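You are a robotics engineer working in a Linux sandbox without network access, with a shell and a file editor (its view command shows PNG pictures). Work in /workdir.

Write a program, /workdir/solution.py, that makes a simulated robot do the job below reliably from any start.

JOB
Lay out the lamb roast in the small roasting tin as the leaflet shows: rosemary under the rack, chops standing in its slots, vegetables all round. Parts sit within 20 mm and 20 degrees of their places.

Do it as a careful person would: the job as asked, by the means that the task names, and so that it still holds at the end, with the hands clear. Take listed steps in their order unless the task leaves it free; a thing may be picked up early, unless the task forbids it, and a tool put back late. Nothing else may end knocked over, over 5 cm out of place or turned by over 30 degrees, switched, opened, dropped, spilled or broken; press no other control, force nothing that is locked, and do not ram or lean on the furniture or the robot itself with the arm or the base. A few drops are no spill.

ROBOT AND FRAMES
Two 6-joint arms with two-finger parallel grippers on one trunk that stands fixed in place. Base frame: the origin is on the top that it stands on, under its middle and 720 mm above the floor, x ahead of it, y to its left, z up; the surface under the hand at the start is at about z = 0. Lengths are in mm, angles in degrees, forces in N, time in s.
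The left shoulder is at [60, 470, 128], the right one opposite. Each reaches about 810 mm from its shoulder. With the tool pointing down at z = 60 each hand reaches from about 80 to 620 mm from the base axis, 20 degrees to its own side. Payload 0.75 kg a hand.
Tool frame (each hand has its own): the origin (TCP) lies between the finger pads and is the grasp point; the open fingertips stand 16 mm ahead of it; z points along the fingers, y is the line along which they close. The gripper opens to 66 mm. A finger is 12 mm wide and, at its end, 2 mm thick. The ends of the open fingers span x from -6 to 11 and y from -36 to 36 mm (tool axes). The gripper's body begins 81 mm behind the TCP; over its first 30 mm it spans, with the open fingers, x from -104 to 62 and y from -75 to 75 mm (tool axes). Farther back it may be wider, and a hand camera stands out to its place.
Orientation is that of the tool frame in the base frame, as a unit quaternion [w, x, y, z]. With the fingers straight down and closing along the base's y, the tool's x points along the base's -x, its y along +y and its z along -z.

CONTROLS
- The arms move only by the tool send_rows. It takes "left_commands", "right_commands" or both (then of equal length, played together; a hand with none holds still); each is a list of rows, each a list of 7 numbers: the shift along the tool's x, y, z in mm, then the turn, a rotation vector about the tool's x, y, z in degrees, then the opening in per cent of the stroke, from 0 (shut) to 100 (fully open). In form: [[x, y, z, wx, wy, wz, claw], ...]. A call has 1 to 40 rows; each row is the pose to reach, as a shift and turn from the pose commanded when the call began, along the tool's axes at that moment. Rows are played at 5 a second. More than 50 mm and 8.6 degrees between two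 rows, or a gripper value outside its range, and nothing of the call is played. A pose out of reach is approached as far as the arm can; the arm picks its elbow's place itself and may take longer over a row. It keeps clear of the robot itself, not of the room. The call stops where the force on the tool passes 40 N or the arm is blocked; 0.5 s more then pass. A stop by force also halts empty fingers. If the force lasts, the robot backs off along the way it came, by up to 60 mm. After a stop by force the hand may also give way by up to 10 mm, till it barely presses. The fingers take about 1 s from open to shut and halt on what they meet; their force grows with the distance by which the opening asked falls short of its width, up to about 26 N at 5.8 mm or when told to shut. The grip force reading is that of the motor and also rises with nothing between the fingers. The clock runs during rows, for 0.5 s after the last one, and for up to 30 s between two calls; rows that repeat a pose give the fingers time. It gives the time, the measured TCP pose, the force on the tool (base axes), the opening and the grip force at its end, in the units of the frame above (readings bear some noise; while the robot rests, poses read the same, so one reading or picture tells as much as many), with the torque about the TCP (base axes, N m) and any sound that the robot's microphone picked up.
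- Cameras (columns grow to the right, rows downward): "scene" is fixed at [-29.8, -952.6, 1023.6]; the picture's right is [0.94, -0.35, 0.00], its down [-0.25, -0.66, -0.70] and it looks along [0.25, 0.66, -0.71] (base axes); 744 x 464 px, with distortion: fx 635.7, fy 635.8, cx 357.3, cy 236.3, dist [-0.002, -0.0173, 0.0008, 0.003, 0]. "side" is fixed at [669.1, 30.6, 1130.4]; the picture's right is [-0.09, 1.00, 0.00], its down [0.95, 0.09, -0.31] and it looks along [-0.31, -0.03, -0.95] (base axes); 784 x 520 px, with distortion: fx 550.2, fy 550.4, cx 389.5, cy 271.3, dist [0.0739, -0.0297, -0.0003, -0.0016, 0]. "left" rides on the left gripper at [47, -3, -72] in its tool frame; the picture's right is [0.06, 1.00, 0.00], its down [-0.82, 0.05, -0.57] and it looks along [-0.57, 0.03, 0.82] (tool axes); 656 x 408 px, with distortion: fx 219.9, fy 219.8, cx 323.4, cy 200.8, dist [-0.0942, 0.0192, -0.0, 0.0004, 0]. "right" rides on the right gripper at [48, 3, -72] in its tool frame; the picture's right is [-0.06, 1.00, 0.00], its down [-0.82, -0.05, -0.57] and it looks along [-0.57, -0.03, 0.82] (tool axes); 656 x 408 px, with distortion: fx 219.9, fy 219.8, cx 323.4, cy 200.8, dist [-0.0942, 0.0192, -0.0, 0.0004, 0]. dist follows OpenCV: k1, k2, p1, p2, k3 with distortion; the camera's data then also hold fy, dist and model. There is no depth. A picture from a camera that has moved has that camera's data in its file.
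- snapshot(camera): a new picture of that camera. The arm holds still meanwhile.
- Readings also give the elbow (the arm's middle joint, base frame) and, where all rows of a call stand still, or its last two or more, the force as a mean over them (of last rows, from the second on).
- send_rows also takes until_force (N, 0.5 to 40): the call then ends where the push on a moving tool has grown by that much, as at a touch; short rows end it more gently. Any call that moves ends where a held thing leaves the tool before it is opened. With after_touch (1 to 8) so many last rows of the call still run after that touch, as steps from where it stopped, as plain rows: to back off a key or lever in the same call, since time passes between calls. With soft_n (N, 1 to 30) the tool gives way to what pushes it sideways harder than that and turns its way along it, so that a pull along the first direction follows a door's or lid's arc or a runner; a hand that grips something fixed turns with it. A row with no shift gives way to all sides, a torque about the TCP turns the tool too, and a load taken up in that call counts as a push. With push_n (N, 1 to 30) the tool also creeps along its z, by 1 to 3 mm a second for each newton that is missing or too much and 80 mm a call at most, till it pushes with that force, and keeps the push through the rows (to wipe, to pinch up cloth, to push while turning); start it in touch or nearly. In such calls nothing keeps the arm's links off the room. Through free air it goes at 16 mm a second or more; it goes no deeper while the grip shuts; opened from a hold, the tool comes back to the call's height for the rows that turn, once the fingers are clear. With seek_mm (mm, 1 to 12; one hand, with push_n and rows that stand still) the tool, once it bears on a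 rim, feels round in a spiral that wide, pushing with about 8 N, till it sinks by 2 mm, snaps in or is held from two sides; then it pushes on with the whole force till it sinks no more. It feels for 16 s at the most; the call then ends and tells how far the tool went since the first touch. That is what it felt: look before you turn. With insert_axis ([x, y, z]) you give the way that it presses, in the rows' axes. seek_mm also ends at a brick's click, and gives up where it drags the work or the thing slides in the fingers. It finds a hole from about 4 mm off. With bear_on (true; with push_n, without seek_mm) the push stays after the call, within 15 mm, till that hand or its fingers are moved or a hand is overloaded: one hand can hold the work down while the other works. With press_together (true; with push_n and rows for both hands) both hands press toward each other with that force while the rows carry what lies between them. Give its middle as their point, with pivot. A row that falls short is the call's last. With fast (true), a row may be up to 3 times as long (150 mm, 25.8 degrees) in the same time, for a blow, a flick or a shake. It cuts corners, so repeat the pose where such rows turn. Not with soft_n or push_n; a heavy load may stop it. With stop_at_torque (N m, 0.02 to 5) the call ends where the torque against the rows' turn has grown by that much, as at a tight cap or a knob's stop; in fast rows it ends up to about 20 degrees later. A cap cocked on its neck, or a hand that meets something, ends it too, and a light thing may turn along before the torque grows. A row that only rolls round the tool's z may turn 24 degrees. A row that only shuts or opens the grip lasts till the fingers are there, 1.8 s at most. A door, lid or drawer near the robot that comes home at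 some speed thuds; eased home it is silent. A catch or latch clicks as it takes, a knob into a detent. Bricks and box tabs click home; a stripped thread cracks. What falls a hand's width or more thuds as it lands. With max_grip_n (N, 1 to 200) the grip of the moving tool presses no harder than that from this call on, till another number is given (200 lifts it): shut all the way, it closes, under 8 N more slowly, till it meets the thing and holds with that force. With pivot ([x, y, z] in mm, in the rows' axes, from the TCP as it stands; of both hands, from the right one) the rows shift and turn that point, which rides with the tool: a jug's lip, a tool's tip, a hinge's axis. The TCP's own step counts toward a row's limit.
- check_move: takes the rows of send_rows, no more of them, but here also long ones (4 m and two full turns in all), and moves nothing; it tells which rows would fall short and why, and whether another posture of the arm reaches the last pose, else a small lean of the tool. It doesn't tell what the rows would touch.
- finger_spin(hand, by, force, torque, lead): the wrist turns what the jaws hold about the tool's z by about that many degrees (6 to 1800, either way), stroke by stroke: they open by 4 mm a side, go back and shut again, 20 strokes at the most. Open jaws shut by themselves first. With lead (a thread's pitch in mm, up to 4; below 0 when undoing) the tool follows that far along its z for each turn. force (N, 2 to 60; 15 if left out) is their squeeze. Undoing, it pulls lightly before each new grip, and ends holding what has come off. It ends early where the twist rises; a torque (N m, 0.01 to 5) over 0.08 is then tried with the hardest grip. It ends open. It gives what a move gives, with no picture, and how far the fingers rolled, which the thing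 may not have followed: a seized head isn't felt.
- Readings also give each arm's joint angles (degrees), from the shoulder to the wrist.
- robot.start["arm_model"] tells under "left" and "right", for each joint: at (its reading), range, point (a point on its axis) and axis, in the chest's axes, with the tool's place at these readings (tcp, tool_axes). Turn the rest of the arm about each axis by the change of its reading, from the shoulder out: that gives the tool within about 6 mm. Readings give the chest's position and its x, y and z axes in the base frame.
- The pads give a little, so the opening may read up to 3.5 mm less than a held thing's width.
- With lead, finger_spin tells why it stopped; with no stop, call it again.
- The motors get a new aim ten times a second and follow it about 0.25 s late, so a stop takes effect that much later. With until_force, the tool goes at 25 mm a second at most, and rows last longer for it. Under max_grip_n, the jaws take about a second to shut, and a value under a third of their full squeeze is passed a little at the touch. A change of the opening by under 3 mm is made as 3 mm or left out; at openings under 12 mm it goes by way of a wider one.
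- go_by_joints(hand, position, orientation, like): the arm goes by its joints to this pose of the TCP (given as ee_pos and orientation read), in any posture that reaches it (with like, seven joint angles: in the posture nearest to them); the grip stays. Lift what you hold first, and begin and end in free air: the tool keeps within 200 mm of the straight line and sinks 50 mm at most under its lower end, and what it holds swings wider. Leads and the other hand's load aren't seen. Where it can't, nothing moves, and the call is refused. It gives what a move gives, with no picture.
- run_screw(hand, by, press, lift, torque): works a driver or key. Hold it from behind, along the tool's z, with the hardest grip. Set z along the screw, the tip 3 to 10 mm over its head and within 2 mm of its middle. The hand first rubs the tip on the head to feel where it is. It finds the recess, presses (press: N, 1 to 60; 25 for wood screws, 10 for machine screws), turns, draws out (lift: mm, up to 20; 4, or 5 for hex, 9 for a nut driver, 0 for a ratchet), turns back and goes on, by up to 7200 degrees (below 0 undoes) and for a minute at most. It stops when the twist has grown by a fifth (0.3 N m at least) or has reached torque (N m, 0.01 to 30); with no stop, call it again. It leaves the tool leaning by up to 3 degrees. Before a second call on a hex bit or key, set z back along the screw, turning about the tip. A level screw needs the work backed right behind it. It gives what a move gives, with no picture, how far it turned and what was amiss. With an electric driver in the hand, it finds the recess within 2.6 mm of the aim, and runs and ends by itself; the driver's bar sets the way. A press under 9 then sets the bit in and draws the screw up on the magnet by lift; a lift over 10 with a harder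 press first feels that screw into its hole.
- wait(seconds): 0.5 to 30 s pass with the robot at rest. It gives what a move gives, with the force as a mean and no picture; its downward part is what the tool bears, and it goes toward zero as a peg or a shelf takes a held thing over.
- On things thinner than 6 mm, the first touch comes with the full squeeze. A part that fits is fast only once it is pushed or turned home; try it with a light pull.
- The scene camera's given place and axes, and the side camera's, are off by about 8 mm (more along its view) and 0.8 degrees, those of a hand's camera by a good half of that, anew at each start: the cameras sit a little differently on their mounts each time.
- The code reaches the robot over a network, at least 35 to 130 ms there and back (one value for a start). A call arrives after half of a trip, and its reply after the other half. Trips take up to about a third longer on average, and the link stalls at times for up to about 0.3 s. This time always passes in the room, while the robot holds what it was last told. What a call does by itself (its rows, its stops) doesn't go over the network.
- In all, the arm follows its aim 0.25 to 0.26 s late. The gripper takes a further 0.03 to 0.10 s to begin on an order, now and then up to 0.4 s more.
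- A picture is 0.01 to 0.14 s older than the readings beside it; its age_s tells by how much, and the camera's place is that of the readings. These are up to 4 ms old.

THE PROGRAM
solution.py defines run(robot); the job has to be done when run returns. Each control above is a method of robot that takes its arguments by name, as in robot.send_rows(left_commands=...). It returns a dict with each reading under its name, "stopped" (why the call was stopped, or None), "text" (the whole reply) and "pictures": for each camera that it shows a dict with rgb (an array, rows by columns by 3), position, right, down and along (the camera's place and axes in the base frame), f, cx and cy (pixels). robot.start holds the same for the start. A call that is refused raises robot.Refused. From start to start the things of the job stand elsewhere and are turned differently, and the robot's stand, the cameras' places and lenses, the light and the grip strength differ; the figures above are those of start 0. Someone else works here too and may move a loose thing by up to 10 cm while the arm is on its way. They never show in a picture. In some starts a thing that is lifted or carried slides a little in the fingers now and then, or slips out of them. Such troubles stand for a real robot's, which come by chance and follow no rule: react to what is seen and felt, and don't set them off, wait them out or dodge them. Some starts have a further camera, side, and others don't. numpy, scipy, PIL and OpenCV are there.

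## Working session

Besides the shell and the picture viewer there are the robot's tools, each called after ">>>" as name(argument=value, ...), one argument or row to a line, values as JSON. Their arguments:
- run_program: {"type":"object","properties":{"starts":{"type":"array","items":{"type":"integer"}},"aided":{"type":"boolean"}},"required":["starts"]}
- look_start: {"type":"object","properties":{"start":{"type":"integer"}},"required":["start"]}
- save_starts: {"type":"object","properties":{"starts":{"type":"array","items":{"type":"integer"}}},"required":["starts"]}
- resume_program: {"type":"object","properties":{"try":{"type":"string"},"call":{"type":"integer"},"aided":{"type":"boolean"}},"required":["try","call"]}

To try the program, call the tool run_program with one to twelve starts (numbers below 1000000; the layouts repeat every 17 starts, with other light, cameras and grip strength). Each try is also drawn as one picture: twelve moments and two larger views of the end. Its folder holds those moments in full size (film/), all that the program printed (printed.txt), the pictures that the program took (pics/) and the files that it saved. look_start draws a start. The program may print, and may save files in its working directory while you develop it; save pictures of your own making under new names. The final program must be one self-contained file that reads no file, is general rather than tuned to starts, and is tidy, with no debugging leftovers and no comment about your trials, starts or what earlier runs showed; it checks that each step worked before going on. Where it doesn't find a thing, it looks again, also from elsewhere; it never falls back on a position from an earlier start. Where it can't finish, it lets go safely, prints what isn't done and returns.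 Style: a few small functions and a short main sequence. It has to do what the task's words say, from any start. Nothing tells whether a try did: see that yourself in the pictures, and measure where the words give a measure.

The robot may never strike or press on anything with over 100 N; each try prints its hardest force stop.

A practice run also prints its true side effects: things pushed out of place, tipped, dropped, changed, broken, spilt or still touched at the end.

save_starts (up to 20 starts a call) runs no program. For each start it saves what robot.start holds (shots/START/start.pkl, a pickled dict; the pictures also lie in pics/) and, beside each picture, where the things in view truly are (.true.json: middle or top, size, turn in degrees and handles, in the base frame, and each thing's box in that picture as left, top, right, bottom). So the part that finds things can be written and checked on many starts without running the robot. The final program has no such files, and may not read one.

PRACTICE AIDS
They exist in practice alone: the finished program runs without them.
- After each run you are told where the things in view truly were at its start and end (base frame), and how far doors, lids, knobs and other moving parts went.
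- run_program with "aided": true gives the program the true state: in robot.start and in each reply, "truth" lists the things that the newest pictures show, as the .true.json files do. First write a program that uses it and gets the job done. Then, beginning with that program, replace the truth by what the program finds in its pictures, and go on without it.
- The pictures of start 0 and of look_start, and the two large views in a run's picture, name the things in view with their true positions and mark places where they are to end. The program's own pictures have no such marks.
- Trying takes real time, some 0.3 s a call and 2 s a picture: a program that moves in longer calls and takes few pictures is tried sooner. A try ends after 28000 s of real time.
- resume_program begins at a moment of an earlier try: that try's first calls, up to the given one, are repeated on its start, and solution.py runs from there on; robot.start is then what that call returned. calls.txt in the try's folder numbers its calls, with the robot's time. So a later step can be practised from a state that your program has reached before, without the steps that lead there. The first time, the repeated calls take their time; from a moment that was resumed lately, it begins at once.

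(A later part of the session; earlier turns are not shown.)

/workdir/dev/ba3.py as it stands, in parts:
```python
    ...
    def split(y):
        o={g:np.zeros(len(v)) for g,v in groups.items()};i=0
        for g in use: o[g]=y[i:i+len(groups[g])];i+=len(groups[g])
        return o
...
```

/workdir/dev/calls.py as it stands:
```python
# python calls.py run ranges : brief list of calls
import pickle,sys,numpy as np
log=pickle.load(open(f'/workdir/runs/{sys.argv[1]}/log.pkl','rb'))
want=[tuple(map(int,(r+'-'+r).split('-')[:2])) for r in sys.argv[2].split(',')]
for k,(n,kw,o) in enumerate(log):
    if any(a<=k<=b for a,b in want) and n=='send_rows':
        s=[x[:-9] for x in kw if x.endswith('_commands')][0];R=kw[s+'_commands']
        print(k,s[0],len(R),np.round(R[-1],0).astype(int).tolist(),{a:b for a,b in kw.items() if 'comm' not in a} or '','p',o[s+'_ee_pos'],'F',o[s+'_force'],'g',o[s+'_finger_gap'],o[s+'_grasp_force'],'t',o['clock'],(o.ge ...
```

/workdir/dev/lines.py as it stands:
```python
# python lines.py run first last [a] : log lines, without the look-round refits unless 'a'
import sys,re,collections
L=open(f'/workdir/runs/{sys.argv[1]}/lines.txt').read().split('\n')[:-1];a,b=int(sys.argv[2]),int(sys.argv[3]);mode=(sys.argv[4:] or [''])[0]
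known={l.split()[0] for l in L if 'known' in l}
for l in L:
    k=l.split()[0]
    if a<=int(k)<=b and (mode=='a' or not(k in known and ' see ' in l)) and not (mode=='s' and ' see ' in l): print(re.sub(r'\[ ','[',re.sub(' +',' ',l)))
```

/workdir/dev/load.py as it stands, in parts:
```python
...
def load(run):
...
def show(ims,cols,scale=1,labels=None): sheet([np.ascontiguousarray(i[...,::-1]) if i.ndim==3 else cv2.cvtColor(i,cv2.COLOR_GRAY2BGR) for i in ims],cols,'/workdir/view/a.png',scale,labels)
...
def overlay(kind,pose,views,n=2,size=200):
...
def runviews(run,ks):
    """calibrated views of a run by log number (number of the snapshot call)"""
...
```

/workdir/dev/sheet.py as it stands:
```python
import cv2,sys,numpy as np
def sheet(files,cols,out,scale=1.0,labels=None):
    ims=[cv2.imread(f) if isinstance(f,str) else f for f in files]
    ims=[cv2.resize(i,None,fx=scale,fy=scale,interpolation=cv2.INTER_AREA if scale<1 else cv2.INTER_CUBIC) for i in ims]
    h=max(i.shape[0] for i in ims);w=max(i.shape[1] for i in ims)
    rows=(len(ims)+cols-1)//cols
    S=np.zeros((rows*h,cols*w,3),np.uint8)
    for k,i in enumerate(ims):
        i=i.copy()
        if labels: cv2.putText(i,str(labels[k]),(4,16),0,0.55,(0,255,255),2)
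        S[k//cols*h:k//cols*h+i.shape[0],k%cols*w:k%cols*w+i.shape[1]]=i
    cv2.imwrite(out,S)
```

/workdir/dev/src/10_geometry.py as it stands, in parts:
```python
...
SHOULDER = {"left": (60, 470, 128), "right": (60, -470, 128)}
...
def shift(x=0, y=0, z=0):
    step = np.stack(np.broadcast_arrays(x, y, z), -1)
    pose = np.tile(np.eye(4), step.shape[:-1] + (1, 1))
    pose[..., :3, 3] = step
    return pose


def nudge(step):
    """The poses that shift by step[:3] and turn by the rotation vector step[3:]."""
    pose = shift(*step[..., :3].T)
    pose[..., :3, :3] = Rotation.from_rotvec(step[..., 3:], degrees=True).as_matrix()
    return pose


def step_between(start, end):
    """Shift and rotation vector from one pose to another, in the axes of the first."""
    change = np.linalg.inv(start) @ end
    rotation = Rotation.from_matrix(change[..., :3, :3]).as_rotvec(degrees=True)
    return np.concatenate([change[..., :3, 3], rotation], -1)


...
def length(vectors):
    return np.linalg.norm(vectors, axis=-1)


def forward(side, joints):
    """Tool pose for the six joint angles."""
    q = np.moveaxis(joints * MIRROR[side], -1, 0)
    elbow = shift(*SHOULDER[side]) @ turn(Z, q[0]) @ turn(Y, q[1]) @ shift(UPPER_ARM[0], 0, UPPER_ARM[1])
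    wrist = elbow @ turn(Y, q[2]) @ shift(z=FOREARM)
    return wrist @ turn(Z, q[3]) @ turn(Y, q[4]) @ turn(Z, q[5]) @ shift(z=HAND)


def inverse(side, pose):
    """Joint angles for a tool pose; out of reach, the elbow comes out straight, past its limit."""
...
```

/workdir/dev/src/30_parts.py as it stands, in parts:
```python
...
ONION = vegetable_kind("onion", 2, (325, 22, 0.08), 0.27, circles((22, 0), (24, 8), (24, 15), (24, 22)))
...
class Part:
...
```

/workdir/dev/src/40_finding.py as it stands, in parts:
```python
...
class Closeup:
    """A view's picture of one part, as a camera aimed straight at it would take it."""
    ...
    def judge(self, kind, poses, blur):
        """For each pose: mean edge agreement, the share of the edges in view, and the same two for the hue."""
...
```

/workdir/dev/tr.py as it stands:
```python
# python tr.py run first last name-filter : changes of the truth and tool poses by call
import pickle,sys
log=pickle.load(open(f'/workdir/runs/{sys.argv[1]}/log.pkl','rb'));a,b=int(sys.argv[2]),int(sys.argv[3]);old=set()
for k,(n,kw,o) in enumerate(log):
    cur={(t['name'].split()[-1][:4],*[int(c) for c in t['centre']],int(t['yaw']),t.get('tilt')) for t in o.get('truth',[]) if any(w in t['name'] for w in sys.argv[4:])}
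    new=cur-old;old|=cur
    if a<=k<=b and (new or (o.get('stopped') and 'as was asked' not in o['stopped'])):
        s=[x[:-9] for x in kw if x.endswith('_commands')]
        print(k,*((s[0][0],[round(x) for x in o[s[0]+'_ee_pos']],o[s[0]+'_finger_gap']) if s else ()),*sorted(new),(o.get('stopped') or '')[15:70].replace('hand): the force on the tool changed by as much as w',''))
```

>>> run_program(
  starts=[87,88,90,94,97,98],
  aided=true,
)

```text
start 87: the program ran to its end; ended at 1403 s after 925 calls; force stops 0; side effects: none; picture: runs/019_start87/film.png
truly, at the start (base frame, mm): small roasting tin middle [224.0, -218.0, 23.0], turned -180.0 degrees; long rosemary sprig middle [539.0, -25.0, 5.0], turned 177.0 degrees; long rosemary sprig middle [480.0, -211.0, 5.0], turned -31.0 degrees; wire chop rack middle [555.0, 109.0, 29.0], turned 170.0 degrees; lamb chop middle [208.0, 199.0, 23.0], turned -15.0 degrees; lamb chop middle [298.0, 198.0, 23.0], turned -17.0 degrees; lamb chop middle [383.0, 194.0, 23.0], turned -14.0 degrees; lamb chop middle [201.0, 49.0, 23.0], turned 165.0 degrees; lamb chop middle [278.0, 45.0, 23.0], turned 162.0 degrees; potato round middle [532.0, -408.0, 12.0], turned -177.0 degrees; potato round middle [593.0, -559.0, 12.0], turned -96.0 degrees; potato round middle [169.0, -712.0, 12.0], turned 167.0 degrees; potato round middle [532.0, -291.0, 12.0], turned 102.0 degrees; tomato half middle [422.0, -735.0, 14.0], turned -175.0 degrees; tomato half middle [292.0, -738.0, 14.0], turned -6.0 degrees; tomato half middle [377.0, -581.0, 26.0], turned -78.0 degrees
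truly, at the end (base frame, mm): small roasting tin middle [223.0, -221.0, 23.0], turned 180.0 degrees; long rosemary sprig middle [221.0, -208.0, 9.0], turned 0.0 degrees; long rosemary sprig middle [219.0, -243.0, 9.0], turned 0.0 degrees; wire chop rack middle [220.0, -221.0, 33.0], turned -180.0 degrees; lamb chop middle [187.0, -220.0, 82.0], turned 0.0 degrees; lamb chop middle [249.0, -218.0, 82.0], turned -1.0 degrees; lamb chop middle [157.0, -221.0, 82.0], turned 2.0 degrees; lamb chop middle [280.0, -222.0, 82.0], turned 1.0 degrees; lamb chop middle [219.0, -221.0, 82.0], turned -1.0 degrees; potato round middle [98.0, -141.0, 16.0], turned -51.0 degrees; potato round middle [345.0, -143.0, 16.0], turned -30.0 degrees; potato round middle [99.0, -304.0, 16.0], turned -30.0 degrees; potato round middle [343.0, -304.0, 16.0], turned 36.0 degrees; tomato half middle [282.0, -143.0, 18.0], turned -161.0 degrees; tomato half middle [161.0, -143.0, 18.0], turned -31.0 degrees; tomato half middle [160.0, -303.0, 18.0], turned 123.0 degrees
The roast is laid out.
calls 926 cpu 217

start 88: the program ran to its end; ended at 1653 s after 1005 calls; force stops 0; side effects: none; picture: runs/019_start88/film.png
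truly, at the start (base frame, mm): small roasting tin middle [298.0, -58.0, 23.0], turned 3.0 degrees; long rosemary sprig middle [125.0, 154.0, 5.0], turned -104.0 degrees; long rosemary sprig middle [431.0, 234.0, 17.0], turned -90.0 degrees; wire chop rack middle [570.0, 363.0, 29.0], turned -1.0 degrees; lamb chop middle [235.0, 385.0, 23.0], turned -13.0 degrees; lamb chop middle [325.0, 387.0, 23.0], turned -15.0 degrees; lamb chop middle [411.0, 385.0, 23.0], turned -12.0 degrees; lamb chop middle [233.0, 235.0, 23.0], turned 167.0 degrees; lamb chop middle [310.0, 234.0, 23.0], turned 164.0 degrees; potato round middle [310.0, -447.0, 24.0], turned -107.0 degrees; potato round middle [449.0, -541.0, 12.0], turned -156.0 degrees; potato round middle [174.0, -356.0, 19.0], turned 76.0 degrees; potato round middle [533.0, -297.0, 19.0], turned 104.0 degrees; tomato half middle [315.0, -538.0, 14.0], turned -36.0 degrees; tomato half middle [548.0, -412.0, 14.0], turned 129.0 degrees; tomato half middle [296.0, -342.0, 26.0], turned 46.0 degrees
truly, at the end (base frame, mm): small roasting tin middle [298.0, -58.0, 23.0], turned 3.0 degrees; long rosemary sprig middle [296.0, -40.0, 9.0], turned 3.0 degrees; long rosemary sprig middle [298.0, -75.0, 9.0], turned 5.0 degrees; wire chop rack middle [297.0, -60.0, 33.0], turned 3.0 degrees; lamb chop middle [233.0, -60.0, 82.0], turned 3.0 degrees; lamb chop middle [327.0, -58.0, 82.0], turned 3.0 degrees; lamb chop middle [268.0, -59.0, 82.0], turned 3.0 degrees; lamb chop middle [360.0, -59.0, 82.0], turned 4.0 degrees; lamb chop middle [298.0, -59.0, 82.0], turned 5.0 degrees; potato round middle [180.0, -145.0, 16.0], turned 164.0 degrees; potato round middle [424.0, -133.0, 16.0], turned 115.0 degrees; potato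 round middle [416.0, 28.0, 16.0], turned -103.0 degrees; potato round middle [170.0, 15.0, 16.0], turned -118.0 degrees; tomato half middle [232.0, 20.0, 18.0], turned 92.0 degrees; tomato half middle [354.0, 24.0, 18.0], turned 110.0 degrees; tomato half middle [239.0, -143.0, 18.0], turned -39.0 degrees
Looking again: the fingers did not close on the rack
Looking again: the chop did not get down to its place
The roast is laid out.
calls 1006 cpu 237

start 90: the program ran to its end; ended at 1717 s after 1059 calls; force stops 0; side effects: none; picture: runs/019_start90/film.png
truly, at the start (base frame, mm): small roasting tin middle [340.0, 60.0, 23.0], turned -90.0 degrees; long rosemary sprig middle [121.0, 227.0, 5.0], turned -67.0 degrees; long rosemary sprig middle [425.0, 399.0, 17.0], turned 1.0 degrees; wire chop rack middle [599.0, 413.0, 29.0], turned -18.0 degrees; lamb chop middle [238.0, 520.0, 23.0], turned -15.0 degrees; lamb chop middle [328.0, 520.0, 23.0], turned -17.0 degrees; lamb chop middle [414.0, 515.0, 23.0], turned -14.0 degrees; lamb chop middle [231.0, 370.0, 23.0], turned 165.0 degrees; lamb chop middle [308.0, 367.0, 23.0], turned 162.0 degrees; potato round middle [162.0, 63.0, 12.0], turned 7.0 degrees; potato round middle [143.0, -325.0, 12.0], turned -158.0 degrees; potato round middle [400.0, -444.0, 12.0], turned 46.0 degrees; potato round middle [545.0, -397.0, 19.0], turned -3.0 degrees; tomato half middle [290.0, -305.0, 26.0], turned -166.0 degrees; tomato half middle [140.0, -233.0, 14.0], turned -2.0 degrees; tomato half middle [517.0, -8.0, 14.0], turned -64.0 degrees
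truly, at the end (base frame, mm): small roasting tin middle [342.0, 58.0, 23.0], turned -91.0 degrees; long rosemary sprig middle [359.0, 59.0, 9.0], turned -90.0 degrees; long rosemary sprig middle [316.0, 63.0, 9.0], turned -88.0 degrees; wire chop rack middle [342.0, 59.0, 33.0], turned -90.0 degrees; lamb chop middle [340.0, 123.0, 82.0], turned -90.0 degrees; lamb chop middle [340.0, 92.0, 82.0], turned -88.0 degrees; lamb chop middle [341.0, 59.0, 82.0], turned -88.0 degrees; lamb chop middle [344.0, -1.0, 82.0], turned -89.0 degrees; lamb chop middle [344.0, 28.0, 82.0], turned -88.0 degrees; potato round middle [264.0, 182.0, 16.0], turned 67.0 degrees; potato round middle [262.0, -64.0, 16.0], turned -112.0 degrees; potato round middle [423.0, 181.0, 16.0], turned -31.0 degrees; potato round middle [423.0, -65.0, 16.0], turned -10.0 degrees; tomato half middle [263.0, 122.0, 18.0], turned -81.0 degrees; tomato half middle [261.0, -2.0, 18.0], turned 164.0 degrees; tomato half middle [420.0, 119.0, 18.0], turned 125.0 degrees
Looking again: the onion is not where it was
Looking again: the fingers did not close on the onion
Looking again: the onion is not where it was
The roast is laid out.
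calls 1060 cpu 312

start 94: the program ran to its end; ended at 2071 s after 1219 calls; force stops 0; side effects: none; picture: runs/019_start94/film.png
truly, at the start (base frame, mm): small roasting tin middle [280.0, 26.0, 23.0], turned 8.0 degrees; long rosemary sprig middle [550.0, 160.0, 5.0], turned 99.0 degrees; long rosemary sprig middle [403.0, 310.0, 17.0], turned -90.0 degrees; wire chop rack middle [541.0, 370.0, 29.0], turned -135.0 degrees; lamb chop middle [206.0, 461.0, 23.0], turned -13.0 degrees; lamb chop middle [296.0, 463.0, 23.0], turned -15.0 degrees; lamb chop middle [382.0, 461.0, 23.0], turned -12.0 degrees; lamb chop middle [205.0, 310.0, 23.0], turned 167.0 degrees; lamb chop middle [282.0, 310.0, 23.0], turned 164.0 degrees; potato round middle [176.0, -215.0, 12.0], turned -74.0 degrees; potato round middle [330.0, -297.0, 24.0], turned 18.0 degrees; potato round middle [572.0, -360.0, 12.0], turned -2.0 degrees; potato round middle [533.0, -68.0, 12.0], turned -149.0 degrees; tomato half middle [371.0, -373.0, 26.0], turned 39.0 degrees; tomato half middle [335.0, -487.0, 14.0], turned -26.0 degrees; tomato half middle [500.0, -297.0, 26.0], turned -3.0 degrees
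truly, at the end (base frame, mm): small roasting tin middle [280.0, 26.0, 23.0], turned 8.0 degrees; long rosemary sprig middle [284.0, 14.0, 9.0], turned -172.0 degrees; long rosemary sprig middle [277.0, 48.0, 9.0], turned -172.0 degrees; wire chop rack middle [281.0, 25.0, 33.0], turned 8.0 degrees; lamb chop middle [345.0, 34.0, 82.0], turned -172.0 degrees; lamb chop middle [283.0, 23.0, 82.0], turned -174.0 degrees; lamb chop middle [314.0, 27.0, 82.0], turned -172.0 degrees; lamb chop middle [252.0, 20.0, 82.0], turned -173.0 degrees; lamb chop middle [219.0, 15.0, 82.0], turned -171.0 degrees; potato round middle [170.0, -71.0, 16.0], turned -87.0 degrees; potato round middle [414.0, -37.0, 16.0], turned -111.0 degrees; potato round middle [389.0, 127.0, 16.0], turned 56.0 degrees; potato round middle [147.0, 89.0, 16.0], turned -32.0 degrees; tomato half middle [352.0, -43.0, 18.0], turned -31.0 degrees; tomato half middle [208.0, 95.0, 18.0], turned 158.0 degrees; tomato half middle [329.0, 115.0, 18.0], turned -27.0 degrees
Looking again: the rack is not where it was
Looking again: the chop did not get down to its place
Looking again: the potato slipped
The roast is laid out.
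calls 1220 cpu 355

start 97: the program ran to its end; ended at 1588 s after 977 calls; force stops 0; side effects: none; picture: runs/019_start97/film.png
truly, at the start (base frame, mm): small roasting tin middle [342.0, -24.0, 23.0], turned -90.0 degrees; long rosemary sprig middle [401.0, 242.0, 17.0], turned 90.0 degrees; long rosemary sprig middle [532.0, 22.0, 5.0], turned -118.0 degrees; wire chop rack middle [580.0, 197.0, 29.0], turned 11.0 degrees; lamb chop middle [222.0, 409.0, 23.0], turned -12.0 degrees; lamb chop middle [312.0, 412.0, 23.0], turned -14.0 degrees; lamb chop middle [398.0, 411.0, 23.0], turned -11.0 degrees; lamb chop middle [222.0, 259.0, 23.0], turned 168.0 degrees; lamb chop middle [299.0, 259.0, 23.0], turned 165.0 degrees; potato round middle [516.0, -377.0, 24.0], turned 98.0 degrees; potato round middle [165.0, -175.0, 12.0], turned 27.0 degrees; potato round middle [222.0, -517.0, 19.0], turned -54.0 degrees; potato round middle [530.0, -121.0, 12.0], turned -161.0 degrees; tomato half middle [492.0, -303.0, 26.0], turned 80.0 degrees; tomato half middle [345.0, -285.0, 26.0], turned -16.0 degrees; tomato half middle [333.0, -405.0, 26.0], turned -36.0 degrees
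truly, at the end (base frame, mm): small roasting tin middle [341.0, -25.0, 23.0], turned -90.0 degrees; long rosemary sprig middle [323.0, -25.0, 9.0], turned -93.0 degrees; long rosemary sprig middle [357.0, -25.0, 9.0], turned -89.0 degrees; wire chop rack middle [329.0, -23.0, 33.0], turned 91.0 degrees; lamb chop middle [329.0, 40.0, 82.0], turned -88.0 degrees; lamb chop middle [330.0, -21.0, 82.0], turned -89.0 degrees; lamb chop middle [330.0, 8.0, 82.0], turned -89.0 degrees; lamb chop middle [331.0, -86.0, 82.0], turned -90.0 degrees; lamb chop middle [330.0, -56.0, 82.0], turned -90.0 degrees; potato round middle [420.0, 96.0, 16.0], turned -165.0 degrees; potato round middle [261.0, 98.0, 16.0], turned -122.0 degrees; potato round middle [423.0, -147.0, 16.0], turned 0.0 degrees; potato round middle [261.0, -148.0, 16.0], turned -48.0 degrees; tomato half middle [422.0, -85.0, 18.0], turned -54.0 degrees; tomato half middle [260.0, -85.0, 18.0], turned -45.0 degrees; tomato half middle [261.0, 37.0, 18.0], turned -166.0 degrees
The roast is laid out.
calls 978 cpu 259

start 98: the program ran to its end; ended at 1215 s after 616 calls; force stops 0; side effects: none; picture: runs/019_start98/film.png
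truly, at the start (base frame, mm): small roasting tin middle [349.0, 19.0, 23.0], turned -180.0 degrees; long rosemary sprig middle [107.0, 199.0, 5.0], turned 105.0 degrees; long rosemary sprig middle [432.0, 241.0, 17.0], turned -89.0 degrees; wire chop rack middle [590.0, 351.0, 29.0], turned 127.0 degrees; lamb chop middle [234.0, 390.0, 23.0], turned -12.0 degrees; lamb chop middle [324.0, 393.0, 23.0], turned -14.0 degrees; lamb chop middle [410.0, 393.0, 23.0], turned -11.0 degrees; lamb chop middle [234.0, 240.0, 23.0], turned 168.0 degrees; lamb chop middle [311.0, 240.0, 23.0], turned 165.0 degrees; potato round middle [534.0, -197.0, 12.0], turned -39.0 degrees; potato round middle [140.0, -266.0, 12.0], turned -59.0 degrees; potato round middle [191.0, -189.0, 12.0], turned 86.0 degrees; potato round middle [368.0, -207.0, 12.0], turned -124.0 degrees; tomato half middle [167.0, -366.0, 14.0], turned -80.0 degrees; tomato half middle [246.0, -284.0, 26.0], turned -120.0 degrees; tomato half middle [405.0, -370.0, 26.0], turned 150.0 degrees
truly, at the end (base frame, mm): small roasting tin middle [349.0, 18.0, 23.0], turned -180.0 degrees; long rosemary sprig middle [351.0, 1.0, 9.0], turned -179.0 degrees; long rosemary sprig middle [352.0, 41.0, 9.0], turned 178.0 degrees; wire chop rack middle [350.0, 19.0, 33.0], turned 1.0 degrees; lamb chop middle [234.0, 389.0, 23.0], turned -12.0 degrees; lamb chop middle [289.0, 17.0, 82.0], turned -180.0 degrees; lamb chop middle [409.0, 392.0, 23.0], turned -11.0 degrees; lamb chop middle [259.0, -194.0, 59.0], turned 110.0 degrees; lamb chop middle [320.0, 19.0, 82.0], turned 180.0 degrees; potato round middle [534.0, -197.0, 12.0], turned -39.0 degrees; potato round middle [140.0, -266.0, 12.0], turned -59.0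 degrees; potato round middle [191.0, -189.0, 12.0], turned 86.0 degrees; potato round middle [368.0, -207.0, 12.0], turned -124.0 degrees; tomato half middle [167.0, -366.0, 14.0], turned -80.0 degrees; tomato half middle [246.0, -284.0, 26.0], turned -120.0 degrees; tomato half middle [405.0, -370.0, 26.0], turned 150.0 degrees
Looking again: the chop is not where it was
Looking again: the chop did not get down to its place
Looking again: the chop did not get down to its place
Looking again: the rack is not where it was
Not in place: sprig, rack, chop, chop, chop, chop, potato, potato, potato, potato, tomato, tomato, tomato, tomato, pepper, pepper, onion, onion
calls 617 cpu 278
```

```bash
cd /workdir/dev; python lines.py 019_start98 160 620 | cut -c1-120 | grep -v "gap\|see tin\|eased"; python tr.py 019_start98 160 620 rack
```

```text
161 see rack 1.90 [-0.2 0.9 0.7 1.3] at [353.5 24.9 3.8] 1.0
161 chop left 6.8 [328.5 381.3 23.6] -> [500. 330. 0.] lean 40 53
163 see chop 1.54 [-0.3 -1.5 -0.3 0. ] at [324.6 341. 23.9] 0.9
165 see chop 1.64 [1. 0.7 -0.3 -0. ] at [323.8 340.7 22.9] 1.0
174 down 17.0 [0.6 -0.4 2.4] [-0. -0.5 0.1]
190 down 7.3 [1.3 0.1 0.6] [0. 0.8 0. ]
194 chop left 0.0 [496. 327.6 40.2] -> [291.6 22.2 28.3] lean 0 0
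196 see chop 1.55 [-0.8 -1.6 -0.1 2.2] at [498.3 329.9 -0.1] 1.0
198 see chop 1.32 [-0.5 -0.1 0.5 -1.7] at [497.9 330.2 0.4] 1.0
206 down 3.2 [-0.7 0.1 0.6] [-0.1 -0.2 0.2]
210 see rack 1.90 [1.5 1.2 -0.4 -0.5] at [354.9 26.2 3.4] 0.8
212 see rack 2.14 [1.3 0. -1.4 -0.2] at [356.3 26.3 2. ] 0.6
223 down 11.1 [0.1 -0.5 -1.9] [0. -0.2 -0. ]
229 see chop 1.68 [1. 1.7 -0.1 0.3] at [293.3 22.6 26.4] 1.0
229 chop left 7.8 [309.5 262.4 24.5] -> [140. 260. 0.] lean 30 62
231 see chop 1.96 [-0.9 1.6 0.1 -0. ] at [316.9 302.3 25.5] 1.0
233 see chop 1.96 [1.5 -1.3 0.8 0. ] at [315.5 301.5 23.9] 1.0
242 down 7.6 [0.9 0.9 0.2] [0.1 0.2 -0.1]
256 down 7.1 [-1.3 0.7 3.4] [0.1 -0.3 0.3]
260 chop left 0.1 [138.5 264.4 40.2] -> [325.3 25.3 26.5] lean 0 0
262 see chop 1.42 [2.2 -3.6 -0.7 -1.4] at [136.8 262.8 -0.7] 1.0
264 see chop 1.28 [-1.8 -0.4 1. 3.7] at [138.4 263.7 0.3] 1.0
273 down 4.0 [-0.4 0.2 -0.7] [-0.4 0.1 -0.1]
277 see rack 1.98 [0.5 -0.2 -0.8 0.4] at [356.7 26.1 1.2] 0.7
279 see rack 2.19 [0.2 -0.3 -0.8 0.1] at [356.9 25.8 0.4] 0.5
290 down 5.1 [0.1 0.3 -2.2] [-0.2 -0.1 0. ]
294 see chop 1.42 [0.4 -0.7 0.3 -2.8] at [325.6 25.2 25.2] 1.0
294 chop right 8.6 [231.3 261.1 24. ] -> [110. 110. 0.] lean 40 53
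297 see chop 1.47 [0.7 -3.9 4.5 0. ] at [231.2 296.7 23.3] 0.8
299 wider 0.89 0.84
299 see chop 0.89 [2.5 0.7 -2.1 -0. ] at [231.8 298.9 20.7] 1.0
299 SETBACK the chop is not where it was
312 known ti ch ch ch ch ch to to on to pe pe on to po po po po sp sp ra
312 chop right 9.2 [231.6 260.1 24.1] -> [270. -190. 0.] lean 40 53
315 see chop 1.50 [0.4 -4.3 3.5 0. ] at [231. 296.7 23.7] 0.9
317 see chop 1.48 [0.7 -1.4 0.8 0. ] at [229.7 295.8 23. ] 1.0
327 down 9.4 [-0.2 2.4 3.3] [0.5 -0.7 0.1]
342 down 7.1 [0.6 1.3 6.7] [-0.8 0.3 -0.2]
346 chop right 0.6 [274.3 -188.3 40.2] -> [356.8 25.7 24.8] lean 20 20
348 see chop 1.41 [3.1 2.4 -0.9 -1.5] at [266.6 -188. -0.9] 1.0
350 see chop 1.30 [1. 0.5 1.3 1.4] at [265.9 -187.3 0.4] 1.0
358 down 0.6 [-0.5 -0.9 2.4] [0.3 0.4 -0.2]
362 see rack 1.54 [-3.6 -5.1 -0.7 2.1] at [353.4 20.5 -0.4] 0.2
364 see rack 2.25 [4.9 7.9 0.2 -1.2] at [357.7 28.6 -0.2] 0.3
367 down 8.1 [0.9 1. 38.2] [0.3 -0.3 0.2]
381 down 11.3 [2.1 1.1 0.1] [-0.2 -0.5 0.1]
385 SETBACK the chop did not get down to its place
398 wider 0.91 0.91
398 known ti ch ch ch ch ch to to on to pe pe on to po po po po sp sp ra
398 chop right 0.6 [269.7 -184.8 41.2] -> [355.3 26. 24.3] lean 20 20
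401 see chop 1.32 [-1.4 0.2 -0.7 -0.7] at [266. -188.1 0.4] 1.0
403 wider 1.12 1.09
403 see chop 1.12 [-1.7 -0.4 1.9 -6.6] at [267. -189.5 2.2] 1.0
412 down 2.4 [0.2 0.2 -1.5] [-0.3 0.1 0. ]
417 see rack 2.16 [-1.5 0.2 -1.3 0.2] at [353.8 26.2 -1.5] 0.2
419 see rack 1.36 [12.3 14.5 -2.3 -0.4] at [365.6 41. -3.8] 0.2
422 down 12.2 [-1.2 1.3 42.4] [-0.4 0.5 -0.2]
438 down 13.8 [2.3 1.8 -1. ] [0.3 0.8 -0.2]
443 SETBACK the chop did not get down to its place
457 wider 1.07 1.06
457 known ti ch ch ch ch ch to to on to pe pe on to po po po po sp sp ra
457 rack left 74.4 [355.7 43.3 32.1] -> [110. -100. 0.] lean 45 45
459 see rack 0.76 [-0. 3.4 0.7 -0.6] at [355.5 46.7 -0.2] 0.7
461 see rack 1.03 [0.6 -2.3 -0. 0.1] at [356.2 44.4 -0.3] 0.9
461 SETBACK the rack is not where it was
474 wider 1.02 1.02
474 wider 0.52 0.53
474 known ti ch ch ch ch ch to to on to pe pe on to po po po po sp ra
521 wider 1.00 1.00
521 known ti ch ch ch ch ch to to on to pe pe on to po po po po sp ra
568 wider 0.99 1.00
568 known ti ch ch ch ch ch to to on to pe pe on to po po po po sp ra
615 wider 1.04 1.04
615 known ti ch ch ch ch ch to to on to pe pe on to po po po po sp ra
329 r [229, 188, 23] 33.6 ('rack', 350, 19, 33, 1, 0) 
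```

```bash
cd /workdir/dev; cat > t_ins.py <<'E'
# for each insertion: true chop pose relative to the true rack near the divider top
import pickle,sys,numpy as np
for run in sys.argv[1:]:
    log=pickle.load(open(f'/workdir/runs/{run}/log.pkl','rb'));L=[l.split() for l in open(f'/workdir/runs/{run}/lines.txt')]
    for i,l in enumerate(L):
        if l[1]=='chop' and '->' in l and float(' '.join(l).split(']')[1].split()[-1])>17 :
            seg=[]
            for m in L[i+1:]:
                if '->' in m or 'SETBACK' in m: break
                seg.append(m)
            d=[m for m in seg if m[1]=='down'];R=[m for m in seg if m[1:3]==['see','rack']]
            if len(d)<2: continue
            k=int(d[1][0])-1;rack=[t for _,_,o in log[:k] for t in o.get('truth',[]) if 'rack' in t['name']][-1]
            best=None
            for j in range(k-12,k+1):
                for t in log[j][2].get('truth',[]):
                    if 'chop' in t['name'] and 'rack' not in t['name'] and t['centre'][2]>=116: best=t
            a=np.radians(rack['yaw']);v=np.array(best['centre'][:2])-rack['centre'][:2];x,y=v@[np.cos(a),np.sin(a)],v@[-np.sin(a),np.cos(a)]
            print(run[-2:],k,l[2][0],'lean',l[-1],'slot err %.1f y %.1f yaw %.0f tilt %s'%((x+15.5)%31-15.5,y,(best['yaw']-rack['yaw']+90)%180-90,best.get('tilt')),'share',[m[-1] for m in R],'corr',[' '.join(m).split('[')[1].split()[:2] for m in R],'end z',' '.join(d[1]).split(']')[0].split()[-1])
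E
python t_ins.py 019_start98 019_start88 019_start94 019_start97 019_start90 019_start87 | tr -d "'"
```

```text
98 222 l lean 0 slot err 2.0 y -1.0 yaw -1 tilt 0 share [0.8, 0.6] corr [[1.5, 1.2], [1.3, 0.]] end z -1.9
98 289 l lean 0 slot err 2.0 y -1.5 yaw -2 tilt 0 share [0.7, 0.5] corr [[0.5, -0.2], [0.2, -0.3]] end z -2.2
98 366 r lean 20 slot err 6.1 y 3.9 yaw 0 tilt 0 share [0.2, 0.3] corr [[-3.6, -5.1], [4.9, 7.9]] end z 38.2
98 421 r lean 20 slot err 13.3 y 14.8 yaw 2 tilt 0 share [0.2, 0.2] corr [[-1.5, 0.2], [12.3, 14.5]] end z 42.4
88 238 r lean 0 slot err 3.0 y -1.4 yaw 1 tilt 0 share [0.7, 0.8] corr [[4.2, 2.], [0.2, 0.9]] end z -3.4
88 306 r lean 10 slot err -3.9 y 0.6 yaw -1 tilt 0 share [0.6, 0.4] corr [[-5.6, -0.3], [-0.3, -0.4]] end z -3.
88 376 r lean 0 slot err 2.0 y -0.1 yaw 2 tilt 0 share [0.5, 0.5] corr [[6.1, -0.4], [-0.4, 0.1]] end z -3.2
88 469 l lean 10 slot err 3.1 y 3.5 yaw 1 tilt 1 share [0.2, 0.3] corr [[0.2, 0.6], [-0.2, -0.3]] end z -3.1
88 554 r lean 20 slot err 3.1 y 3.1 yaw 4 tilt 3 share [0.2] corr [[-0.1, 1.3]] end z 36.6
88 617 r lean 20 slot err -2.0 y 2.4 yaw 1 tilt 0 share [0.2, 0.3] corr [[-0.5, 2.5], [-0.6, -0.6]] end z -1.9
94 238 l lean 0 slot err -1.5 y 0.8 yaw 1 tilt 1 share [0.8, 0.6] corr [[0.6, -2.1], [0.5, -0.2]] end z -5.1
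94 296 l lean 10 slot err 3.6 y -1.2 yaw 4 tilt 1 share [0.5, 0.3] corr [[-4.3, 2.2], [0.1, -0.1]] end z 34.1
94 357 l lean 10 slot err 0.6 y -0.8 yaw -1 tilt 0 share [0.7, 0.7] corr [[0.3, -0.6], [0., 1.]] end z -1.9
94 427 l lean 0 slot err -0.3 y -2.0 yaw -3 tilt 1 share [0.6, 0.4] corr [[-0.8, 0.5], [0.5, 0.2]] end z -1.7
94 524 l lean 0 slot err 2.0 y -2.6 yaw 0 tilt 0 share [0.4, 0.4] corr [[2.8, -1.6], [-3., 1.3]] end z -0.6
94 621 l lean 0 slot err 3.6 y -0.1 yaw 0 tilt 1 share [0.3, 0.2] corr [[1.6, -1.6], [-2.2, 1.2]] end z -1.5
97 222 r lean 0 slot err -2.0 y 2.0 yaw -1 tilt 0 share [0.8, 0.7] corr [[-0.6, 1.2], [-1.2, -0.3]] end z -1.9
97 291 r lean 0 slot err -1.0 y 1.0 yaw -1 tilt 0 share [0.7, 0.5] corr [[1.5, 0.], [-0.9, -0.]] end z -0.4
97 363 r lean 0 slot err 0.0 y 2.0 yaw -1 tilt 0 share [0.6, 0.4] corr [[-0.6, 0.2], [2., -0.5]] end z -2.1
97 457 l lean 0 slot err 0.0 y 1.0 yaw 0 tilt 0 share [0.5, 0.4] corr [[0.9, 0.9], [-0.1, 0.]] end z 0.9
97 551 l lean 10 slot err 2.0 y 2.0 yaw 0 tilt 0 share [0.2, 0.2] corr [[2.1, 2.2], [-0.9, -2.3]] end z -0.6
90 212 l lean 0 slot err -2.0 y -1.0 yaw 0 tilt 1 share [0.9, 0.8] corr [[0.3, -2.9], [-0.2, 3.6]] end z -1.9
90 274 l lean 10 slot err -3.0 y -1.5 yaw 1 tilt 0 share [0.5, 0.3] corr [[0.2, -0.], [0., 0.3]] end z -3.5
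90 365 l lean 0 slot err -2.0 y -2.0 yaw 0 tilt 1 share [0.6, 0.4] corr [[-0.1, -3.7], [-0.5, 3.4]] end z -2.5
90 459 l lean 0 slot err -3.0 y -1.4 yaw 1 tilt 2 share [0.5, 0.3] corr [[1., -1.6], [-0.6, 2.1]] end z -2.2
90 551 l lean 10 slot err -3.0 y -1.9 yaw 0 tilt 0 share [0.3, 0.2] corr [[-0.1, -0.2], [0.5, -0.2]] end z -3.5
87 214 r lean 0 slot err -3.0 y 1.1 yaw 1 tilt 0 share [0.8, 0.7] corr [[4.9, 1.2], [-2.4, -1.4]] end z -4.5
87 284 r lean 0 slot err -0.9 y 3.6 yaw 0 tilt 0 share [0.7, 0.6] corr [[1.5, 3.1], [0.5, 0.]] end z -1.6
87 350 r lean 10 slot err 2.0 y 1.0 yaw -2 tilt 0 share [0.4, 0.3] corr [[2.3, -0.5], [0.2, -1.2]] end z -3.2
87 447 r lean 0 slot err 1.0 y 0.4 yaw -1 tilt 0 share [0.4, 0.4] corr [[-1., 1.3], [0.2, -0.7]] end z -4.2
87 540 r lean 0 slot err -1.0 y -1.1 yaw 1 tilt 1 share [0.3, 0.2] corr [[-0.3, -1.2], [-2.7, -0.5]] end z -0.7
```

```bash
cd /workdir/dev; python tr.py 019_start97 100 1000 rack | awk 'NR>8' | cut -c1-90 | tail -22; python lines.py 019_start97 120 165 | cut -c1-110; grep -h "see rack" ../runs/019_start97/lines.txt | tail -1
```

```text
148 l [338, -32, 74] 34.8 ('rack', 342, -25, 56, 91, 1) 
149 l [337, -33, 71] 34.8 ('rack', 341, -26, 53, 90, 1) 
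150 l [336, -33, 60] 34.8 ('rack', 341, -26, 42, 90, 1) 
151 l [336, -33, 57] 34.8 ('rack', 341, -26, 39, 90, 0) 
152 l [335, -33, 52] 34.8 ('rack', 340, -25, 34, 90, 0) 
153 l [336, -34, 51] 34.8 ('rack', 341, -26, 33, 90, 0) 
650 r [260, -159, 83] 57.6 ('rack', 340, -27, 33, 90, 0) 
680 r [422, -148, 19] 44.0 ('rack', 340, -26, 33, 90, 0) 
863 r [422, -39, 29] 50.2 ('rack', 339, -26, 33, 90, 0) 
865 r [421, -39, 24] 50.2 ('rack', 338, -25, 33, 91, 0) 
866 r [422, -36, 23] 50.2 ('rack', 338, -24, 33, 91, 0) 
867 r [422, -36, 22] 50.2 ('rack', 337, -24, 33, 91, 0) 
870 r [420, -36, 22] 56.6 ('rack', 333, -23, 33, 91, 0) 
871 r [412, -34, 74] 57.2 ('rack', 329, -23, 33, 91, 0) 
121 eased 3.6 [-0.3 -0.2 0.4]
125 see tin 1.35 [1.5 0.2 0.4 -0.3] at [340.4 -23.5 0.1] 0.4
125 see sprig 3.36 [2.4 0.5 0.1 1.7] at [356.7 -24. 2.3] 1.0
125 rack left 0.1 [573.9 204.6 29.6] -> [340.1 -21.9 2.2] lean 5 5
128 see rack 1.80 [-0.8 -2.3 1.1 0.7] at [573.6 202.2 -2.4] 1.0
130 see rack 1.86 [3. -0.6 -3.3 -1. ] at [576.7 202.3 -5.7] 1.0
139 down 1.5 [-0.4 0.3 -0.4] [0. 0.3 -0.1]
140 gap 34.8 19.8
144 gap 34.8
154 down 8.8 [0.4 -1. -1.8] [-0.2 0.2 0.1]
155 eased 3.5 [0.2 -0.6 -2.4]
159 see tin 1.37 [0.6 0.6 1.1 0.1] at [340.7 -22.6 0.7] 0.3
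159 see rack 1.46 [-0.9 2.5 0.8 -0.2] at [337.7 -22.9 3. ] 1.0
159 chop left 6.8 [211.9 278.6 22.3] -> [140. -80. 0.] lean 40 53
161 see chop 1.48 [-1.7 1.7 -0.5 -0. ] at [217.6 319.3 23.9] 1.0
163 see chop 1.65 [1.7 -1.5 0.7 0. ] at [216.1 318.6 22.2] 1.0
976   see rack 1.16 [-0.4  8.   0.5  0.5] at [328.1 -21.   -0.2] 0.6
```

```bash
cd /workdir/dev; grep -B6 -A2 "SETBACK" ../runs/019_start90/lines.txt | grep -v "see \(tin\|chop\|pot\|tom\|pep\)" | sed 's/  */ /g' | cut -c1-110; grep known ../runs/019_start90/lines.txt;  grep -B3 "SETBACK the \(rack\|potato\|fing\)" ../runs/019_start94/lines.txt ../runs/019_start88/lines.txt -h | sed 's/  */ /g' | cut -c1-110
```

```text
957 see onion 1.66 [-0.6 1.7 0.9 1.1] at [347.1 187.1 3.1] 1.0
957 onion right 0.7 [ 598.3 -274.2 11.8] -> [348.9 -57.5 2.1] lean 0 0
960 wider 0.90 0.94
960 see onion 0.90 [-10.4 -4.9 -3.6 -2.9] at [ 587.5 -278.1 -3.3] 1.0
962 wider 0.47 0.46
962 see onion 0.47 [-3.4 -0.5 -2.5 1.6] at [ 584. -278.2 -5.8] 1.0
962 SETBACK the onion is not where it was
--
976 wider 0.52 0.81
976 see onion 0.81 [-26.7 -9.8 -0.1 -1.2] at [ 570.8 -281.8 -1.5] 1.0
978 wider 0.46 0.47
978 see onion 0.46 [-5.2 1.5 -0.1 0.1] at [ 565.8 -279.7 -1.7] 1.0
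985 down 1.1 [-1.3 -0.2 1.8] [0.1 0.4 0.1]
986 gap 0.6 0.0
988 SETBACK the fingers did not close on the onion
--
1000 known ti ch ch ch ch ch to on to to to pe po pe po po po sp sp ra on
1000 onion right 3.6 [ 604.2 -282.9 11.5] -> [354.7 -58.5 2.2] lean 5 5
1002 see onion 1.84 [ 1.5 -0.1 -2.9 -1.6] at [ 605.7 -283.1 -2.9] 1.0
1004 wider 0.94 0.91
1004 see onion 0.94 [ 0.2 0.2 -0.7 -4. ] at [ 605.9 -283. -3.6] 1.0
1004 SETBACK the onion is not where it was
974   known ti ch ch ch ch ch to on to to to pe on po pe po po po sp sp ra
1000   known ti ch ch ch ch ch to on to to to pe po pe po po po sp sp ra on
1016   known ti ch ch ch ch ch to on to to to pe po pe po po po sp sp ra on
1058   known ti ch ch ch ch ch to on to to to pe po pe po po po sp sp ra on
126 rack left 0.0 [541.2 375.2 31.2] -> [284.7 28.2 2.9] lean 0 0
129 see rack 1.94 [ 1.9 -1.8 -1.9 0.2] at [543.9 375.2 -3.7] 1.0
131 see rack 1.10 [0.2 5.7 0.7 1.1] at [540. 379.4 -3. ] 1.0
131 SETBACK the rack is not where it was
--
642 down 12.9 [ 0.2 -2.6 7.5] [-0.1 -1.3 0.6]
646 eased 5.7 [-0.1 -2.4 7.3]
647 gap 52.9 4.6
651 SETBACK the potato slipped
--
125 see rack 1.99 [ 3.8 2.3 -4.6 -0.5] at [572.1 367. -6.3] 1.0
133 down 2.5 [-0.1 -0.5 2.1] [ 0.1 0. -0.1]
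134 gap 0.0 20.7
136 SETBACK the fingers did not close on the rack
```

```bash
cd /workdir/dev; cat > t_tmp.py <<'E'
exec(open('load.py').read())
A=[]
for f in sorted(glob.glob('/workdir/runs/019_start*/log.pkl')):
    G=pickle.load(open(f,'rb'))
    for k in range(2,len(G)):
        if 'max_grip_n' in G[k-1][1] and G[k][0]=='send_rows' and not G[k][2]['stopped']:
            s=[x[:-9] for x in G[k][1] if x.endswith('_commands')][0];R=np.array(G[k][1][s+'_commands'])
            if len(R)<7: continue
            q0,q1=(np.delete(G[j][2][s+'_joint angles'],2) for j in (k-1,k));P0=forward(s,q0);Pc=P0@nudge(R[-1,:6]);qc=inverse(s,Pc);P1=forward(s,q1)
            d=(P0[:2,3]-SHOULDER[s][:2]);r=length(d);d/=r;e=(P1-Pc)[:3,3]
            A.append([*(qc-q0),*(q1-qc),r,e[:2]@d,e[0]*d[1]-e[1]*d[0],e[2]])
A=np.array(A);print(len(A))
for j in (1,2,4):
    for lo,hi in((-99,-3),(-3,-1),(-1,1),(1,3),(3,99)):
        m=(A[:,j]>lo)&(A[:,j]<=hi)
        if m.sum()>3: print('q',j,(lo,hi),m.sum(),'err %.2f sd %.2f'%(A[m,6+j].mean(),A[m,6+j].std()))
for lo in(150,300,400,500,600):
    m=(A[:,12]>lo)&(A[:,12]<=lo+(150 if lo==150 else 100));print(lo,m.sum(),'radial,side,z',A[m,13:].mean(0),A[m,13:].std(0))
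E
python t_tmp.py; python lines.py 019_start97 835 880 | cut -c1-110 | grep "\->\|down"
```

```text
163
q 1 (-99, -3) 107 err 1.15 sd 0.41
q 1 (-3, -1) 23 err 1.46 sd 0.57
q 1 (-1, 1) 22 err 0.32 sd 0.53
q 1 (1, 3) 7 err -0.47 sd 0.49
q 1 (3, 99) 4 err -1.32 sd 0.58
q 2 (-99, -3) 156 err 0.72 sd 0.66
q 2 (-3, -1) 4 err 0.65 sd 0.12
q 4 (3, 99) 161 err -0.25 sd 0.46
150 18 radial,side,z [-2.54  0.19 -5.62] [1.98 0.8  1.89]
300 29 radial,side,z [-2.73 -0.33 -8.52] [2.2  1.52 2.28]
400 57 radial,side,z [ -2.72  -0.12 -12.39] [2.02 1.4  4.29]
500 47 radial,side,z [ -2.32  -0.35 -12.49] [1.3  1.59 8.89]
600 10 radial,side,z [ -1.37  -1.11 -16.64] [0.87 2.22 7.95]
841 pepper right 2.5 [156.8 -347.3 10.9] -> [416.6 -24.3 2.2] lean 15 15
854 down 3.9 [0.4 0.6 0.4] [-0.2 -0.3 0.2]
868 down 9.0 [1. 1.8 0.5] [-0.5 0.3 -0.1]
874 onion right 4.3 [557.9 -476.5 18.5] -> [150. -10. 0.] lean 12 10
```

```bash
cd /workdir/dev; cat > t_tmp.py <<'E'
exec(open('load.py').read())
V,log,S=runviews('019_start90',(959,961,975,977,1001,1003));ims=[]
for k,v in V.items():
    p=shift(598,-274,0) if k<990 else shift(605.7,-283,-2);part=Part(ONION,p);c=Closeup(v,ONION,part.middle,45);print(k,c.weight,c.judge(ONION,p[None],.7)[:,0],v.joints)
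    ims+=[np.hstack([cv2.resize(v.rgb,(322,200)),overlay(ONION,p,[v],1,200)[0]])]
show(ims,2,1)
E
python t_tmp.py
```

```text
959 2.576363889599473 [0.14 1.   0.18 1.  ] [ 19.6  53.9  22.   -0.3 106.   27.6]
961 4.0 [0.06 1.   0.27 1.  ] [19.4 47.5 43.1 -0.3 93.3 30.6]
975 2.66886855855473 [-0.12  1.    0.12  1.  ] [ 19.3  55.8  18.7   0.  106.9  28.2]
977 3.478672642447917 [-0.02  0.99  0.    1.  ] [19.5 41.7 52.2  0.  89.2 29.8]
1001 2.242379095097292 [0.87 1.   0.48 1.  ] [ 18.8  51.4  24.2  -1.  102.5  15.3]
1003 4.0 [0.21 1.   0.49 1.  ] [18.8 48.1 44.4 -1.2 88.6 16.7]
```

View /workdir/view/a.png

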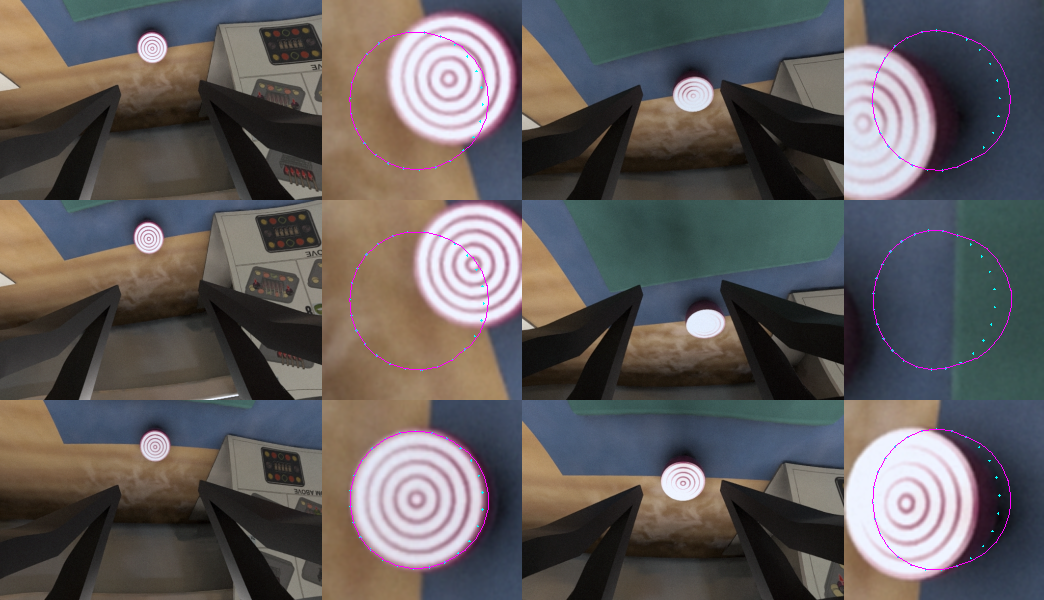

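```bash
cd /workdir/dev; python calls.py 019_start90 958-962,974-980,1000-1003 | cut -c1-150; cat > t_tmp.py <<'E'
exec(open('load.py').read())
V,log,S=runviews('019_start90',(956,959,961,975,977,1001,1003));ref=V[956].seat
for k,v in V.items(): print(k,step_between(ref,v.seat),log[k][2]['pictures']['right'].get('age_s'),log[k][2].get('clock'),[x for x in log[k][2] if x not in('pictures','truth')][:9])
print(log[977][2]['text'][:600]);print(log[976][2]['text'][:500])
E
python t_tmp.py
```

```text
958 r 16 [-313, 184, 172, 3, 1, 8, 100]  p [589.8, -282.6, 130.1] F [12.5, 5.8, 2.6] g 66.0 0.1 t 1518.3 
960 r 6 [7, -6, 50, 1, 2, 3, 100]  p [577.4, -289.3, 84.9] F [-14.7, -4.9, -3.0] g 66.0 0.0 t 1520.3 
962 r 14 [272, 168, -154, -9, 5, 54, 100]  p [357.6, -65.6, 235.9] F [7.2, 9.3, 3.5] g 66.0 0.0 t 1524.0 
974 r 10 [-71, 94, 161, 0, 6, 16, 100]  p [594.4, -283.4, 128.0] F [12.6, 4.5, 0.3] g 66.0 0.0 t 1550.1 
976 r 8 [28, -13, 46, 1, 2, 1, 100]  p [562.2, -292.4, 92.7] F [-13.1, -5.1, -3.4] g 66.0 0.1 t 1552.5 
978 r 3 [-2, 1, 22, 1, 1, 0, 97]  p [562.8, -292.6, 69.3] F [-11.7, -3.9, -0.6] g 66.0 0.1 t 1553.9 
979 r 2 [0, 1, 8, 0, 0, 0, 97]  p [565.8, -291.0, 64.6] F [5.8, 1.9, 2.1] g 66.0 0.2 t 1554.9 
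980 r 3 [2, 0, 12, 0, 0, 0, 97]  p [563.4, -291.9, 54.3] F [3.5, 1.3, 3.8] g 66.0 0.0 t 1556.1 
1000 r 9 [-89, 19, 160, -2, 4, 21, 100]  p [599.8, -290.0, 144.2] F [1.7, 0.2, 2.2] g 65.6 0.2 t 1600.5 
1002 r 6 [5, -3, 64, 1, 1, 1, 100]  p [590.7, -294.6, 71.5] F [-12.0, -4.1, -0.5] g 65.6 0.0 t 1602.4 Traceback (most recent call last):
  File "/workdir/dev/t_tmp.py", line 3, in <module>
    for k,v in V.items(): print(k,step_between(ref,v.seat),log[k][2]['pictures']['right'].get('age_s'),log[k][2].get('clock'),[x for x in log[k][2] if x not in('pictures','truth')][:9])
                                                           ~~~~~~~~~~~~~~~~~~~~~^^^^^^^^^
KeyError: 'right'
```

```bash
cd /workdir/dev; cat > t_tmp.py <<'E'
exec(open('load.py').read())
V,log,S=runviews('019_start90',(959,961,975,977,1001,1003));ref=[v for v in runviews('019_start90',range(28,32))[0].values()][-1].seat
for k,v in V.items(): print(k,step_between(ref,v.seat),log[k][2]['pictures']['right'].get('age_s'),log[k][2].get('clock'),log[k-1][2]['clock'],[x for x in log[k][2] if x not in('pictures','truth')][:9])
print(log[977][2]['text'][:500]);print(log[976][2]['text'][:600])
E
python t_tmp.py
```

```text
959 [-1.07  0.43  0.01  0.12  0.11  0.12] 0.073 None 1518.3 ['stopped', 'text', 'taken']
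961 [-1.16  0.6  -0.37  0.07  0.14  0.14] 0.096 None 1520.3 ['stopped', 'text', 'taken']
975 [-0.97  0.41 -0.09  0.08  0.04  0.15] 0.08 None 1550.1 ['stopped', 'text', 'taken']
977 [-0.78 -0.49  0.54  0.28 -0.05  0.03] 0.08 None 1552.5 ['stopped', 'text', 'taken']
1001 [-0.85  0.48 -0.76  0.    0.16  0.1 ] 0.082 None 1600.5 ['stopped', 'text', 'taken']
1003 [-1.07  0.44 -0.21  0.05  0.06  0.08] 0.078 None 1602.4 ['stopped', 'text', 'taken']
taken
clock: 1552.5
left_ee_pos: [275.3, 475.5, 301.6]
left_orientation: [-0.004, -0.002, 1.0, -0.006]
left_force: [1.0, -0.5, 0.1]
left_mean force: [0.58, -0.12, -0.15]
left_ft_torque: [0.01, -0.02, 0.0]
left_finger_gap: 66.0
left_grasp_force: 0.1
left_joint angles: [-2.1, -25.1, 0.0, 100.4, 0.7, 105.3, -1.7]
left_elbow: [-13.0, 467.1, 424.9]
right_ee_pos: [562.2, -292.4, 92.7]
right_orientation: [-0.024, 0.09, 0.996, -0.011]
right_force: [-13.1, -5.1, -3.4]
right_mean force: [-4.02, -1.44, -0.05]
right_ft_torque: [0.1, -0.14, 0.02]
right_finger_gap: 66.0
right_grasp_force: 0.1
right_joint angles: 
```

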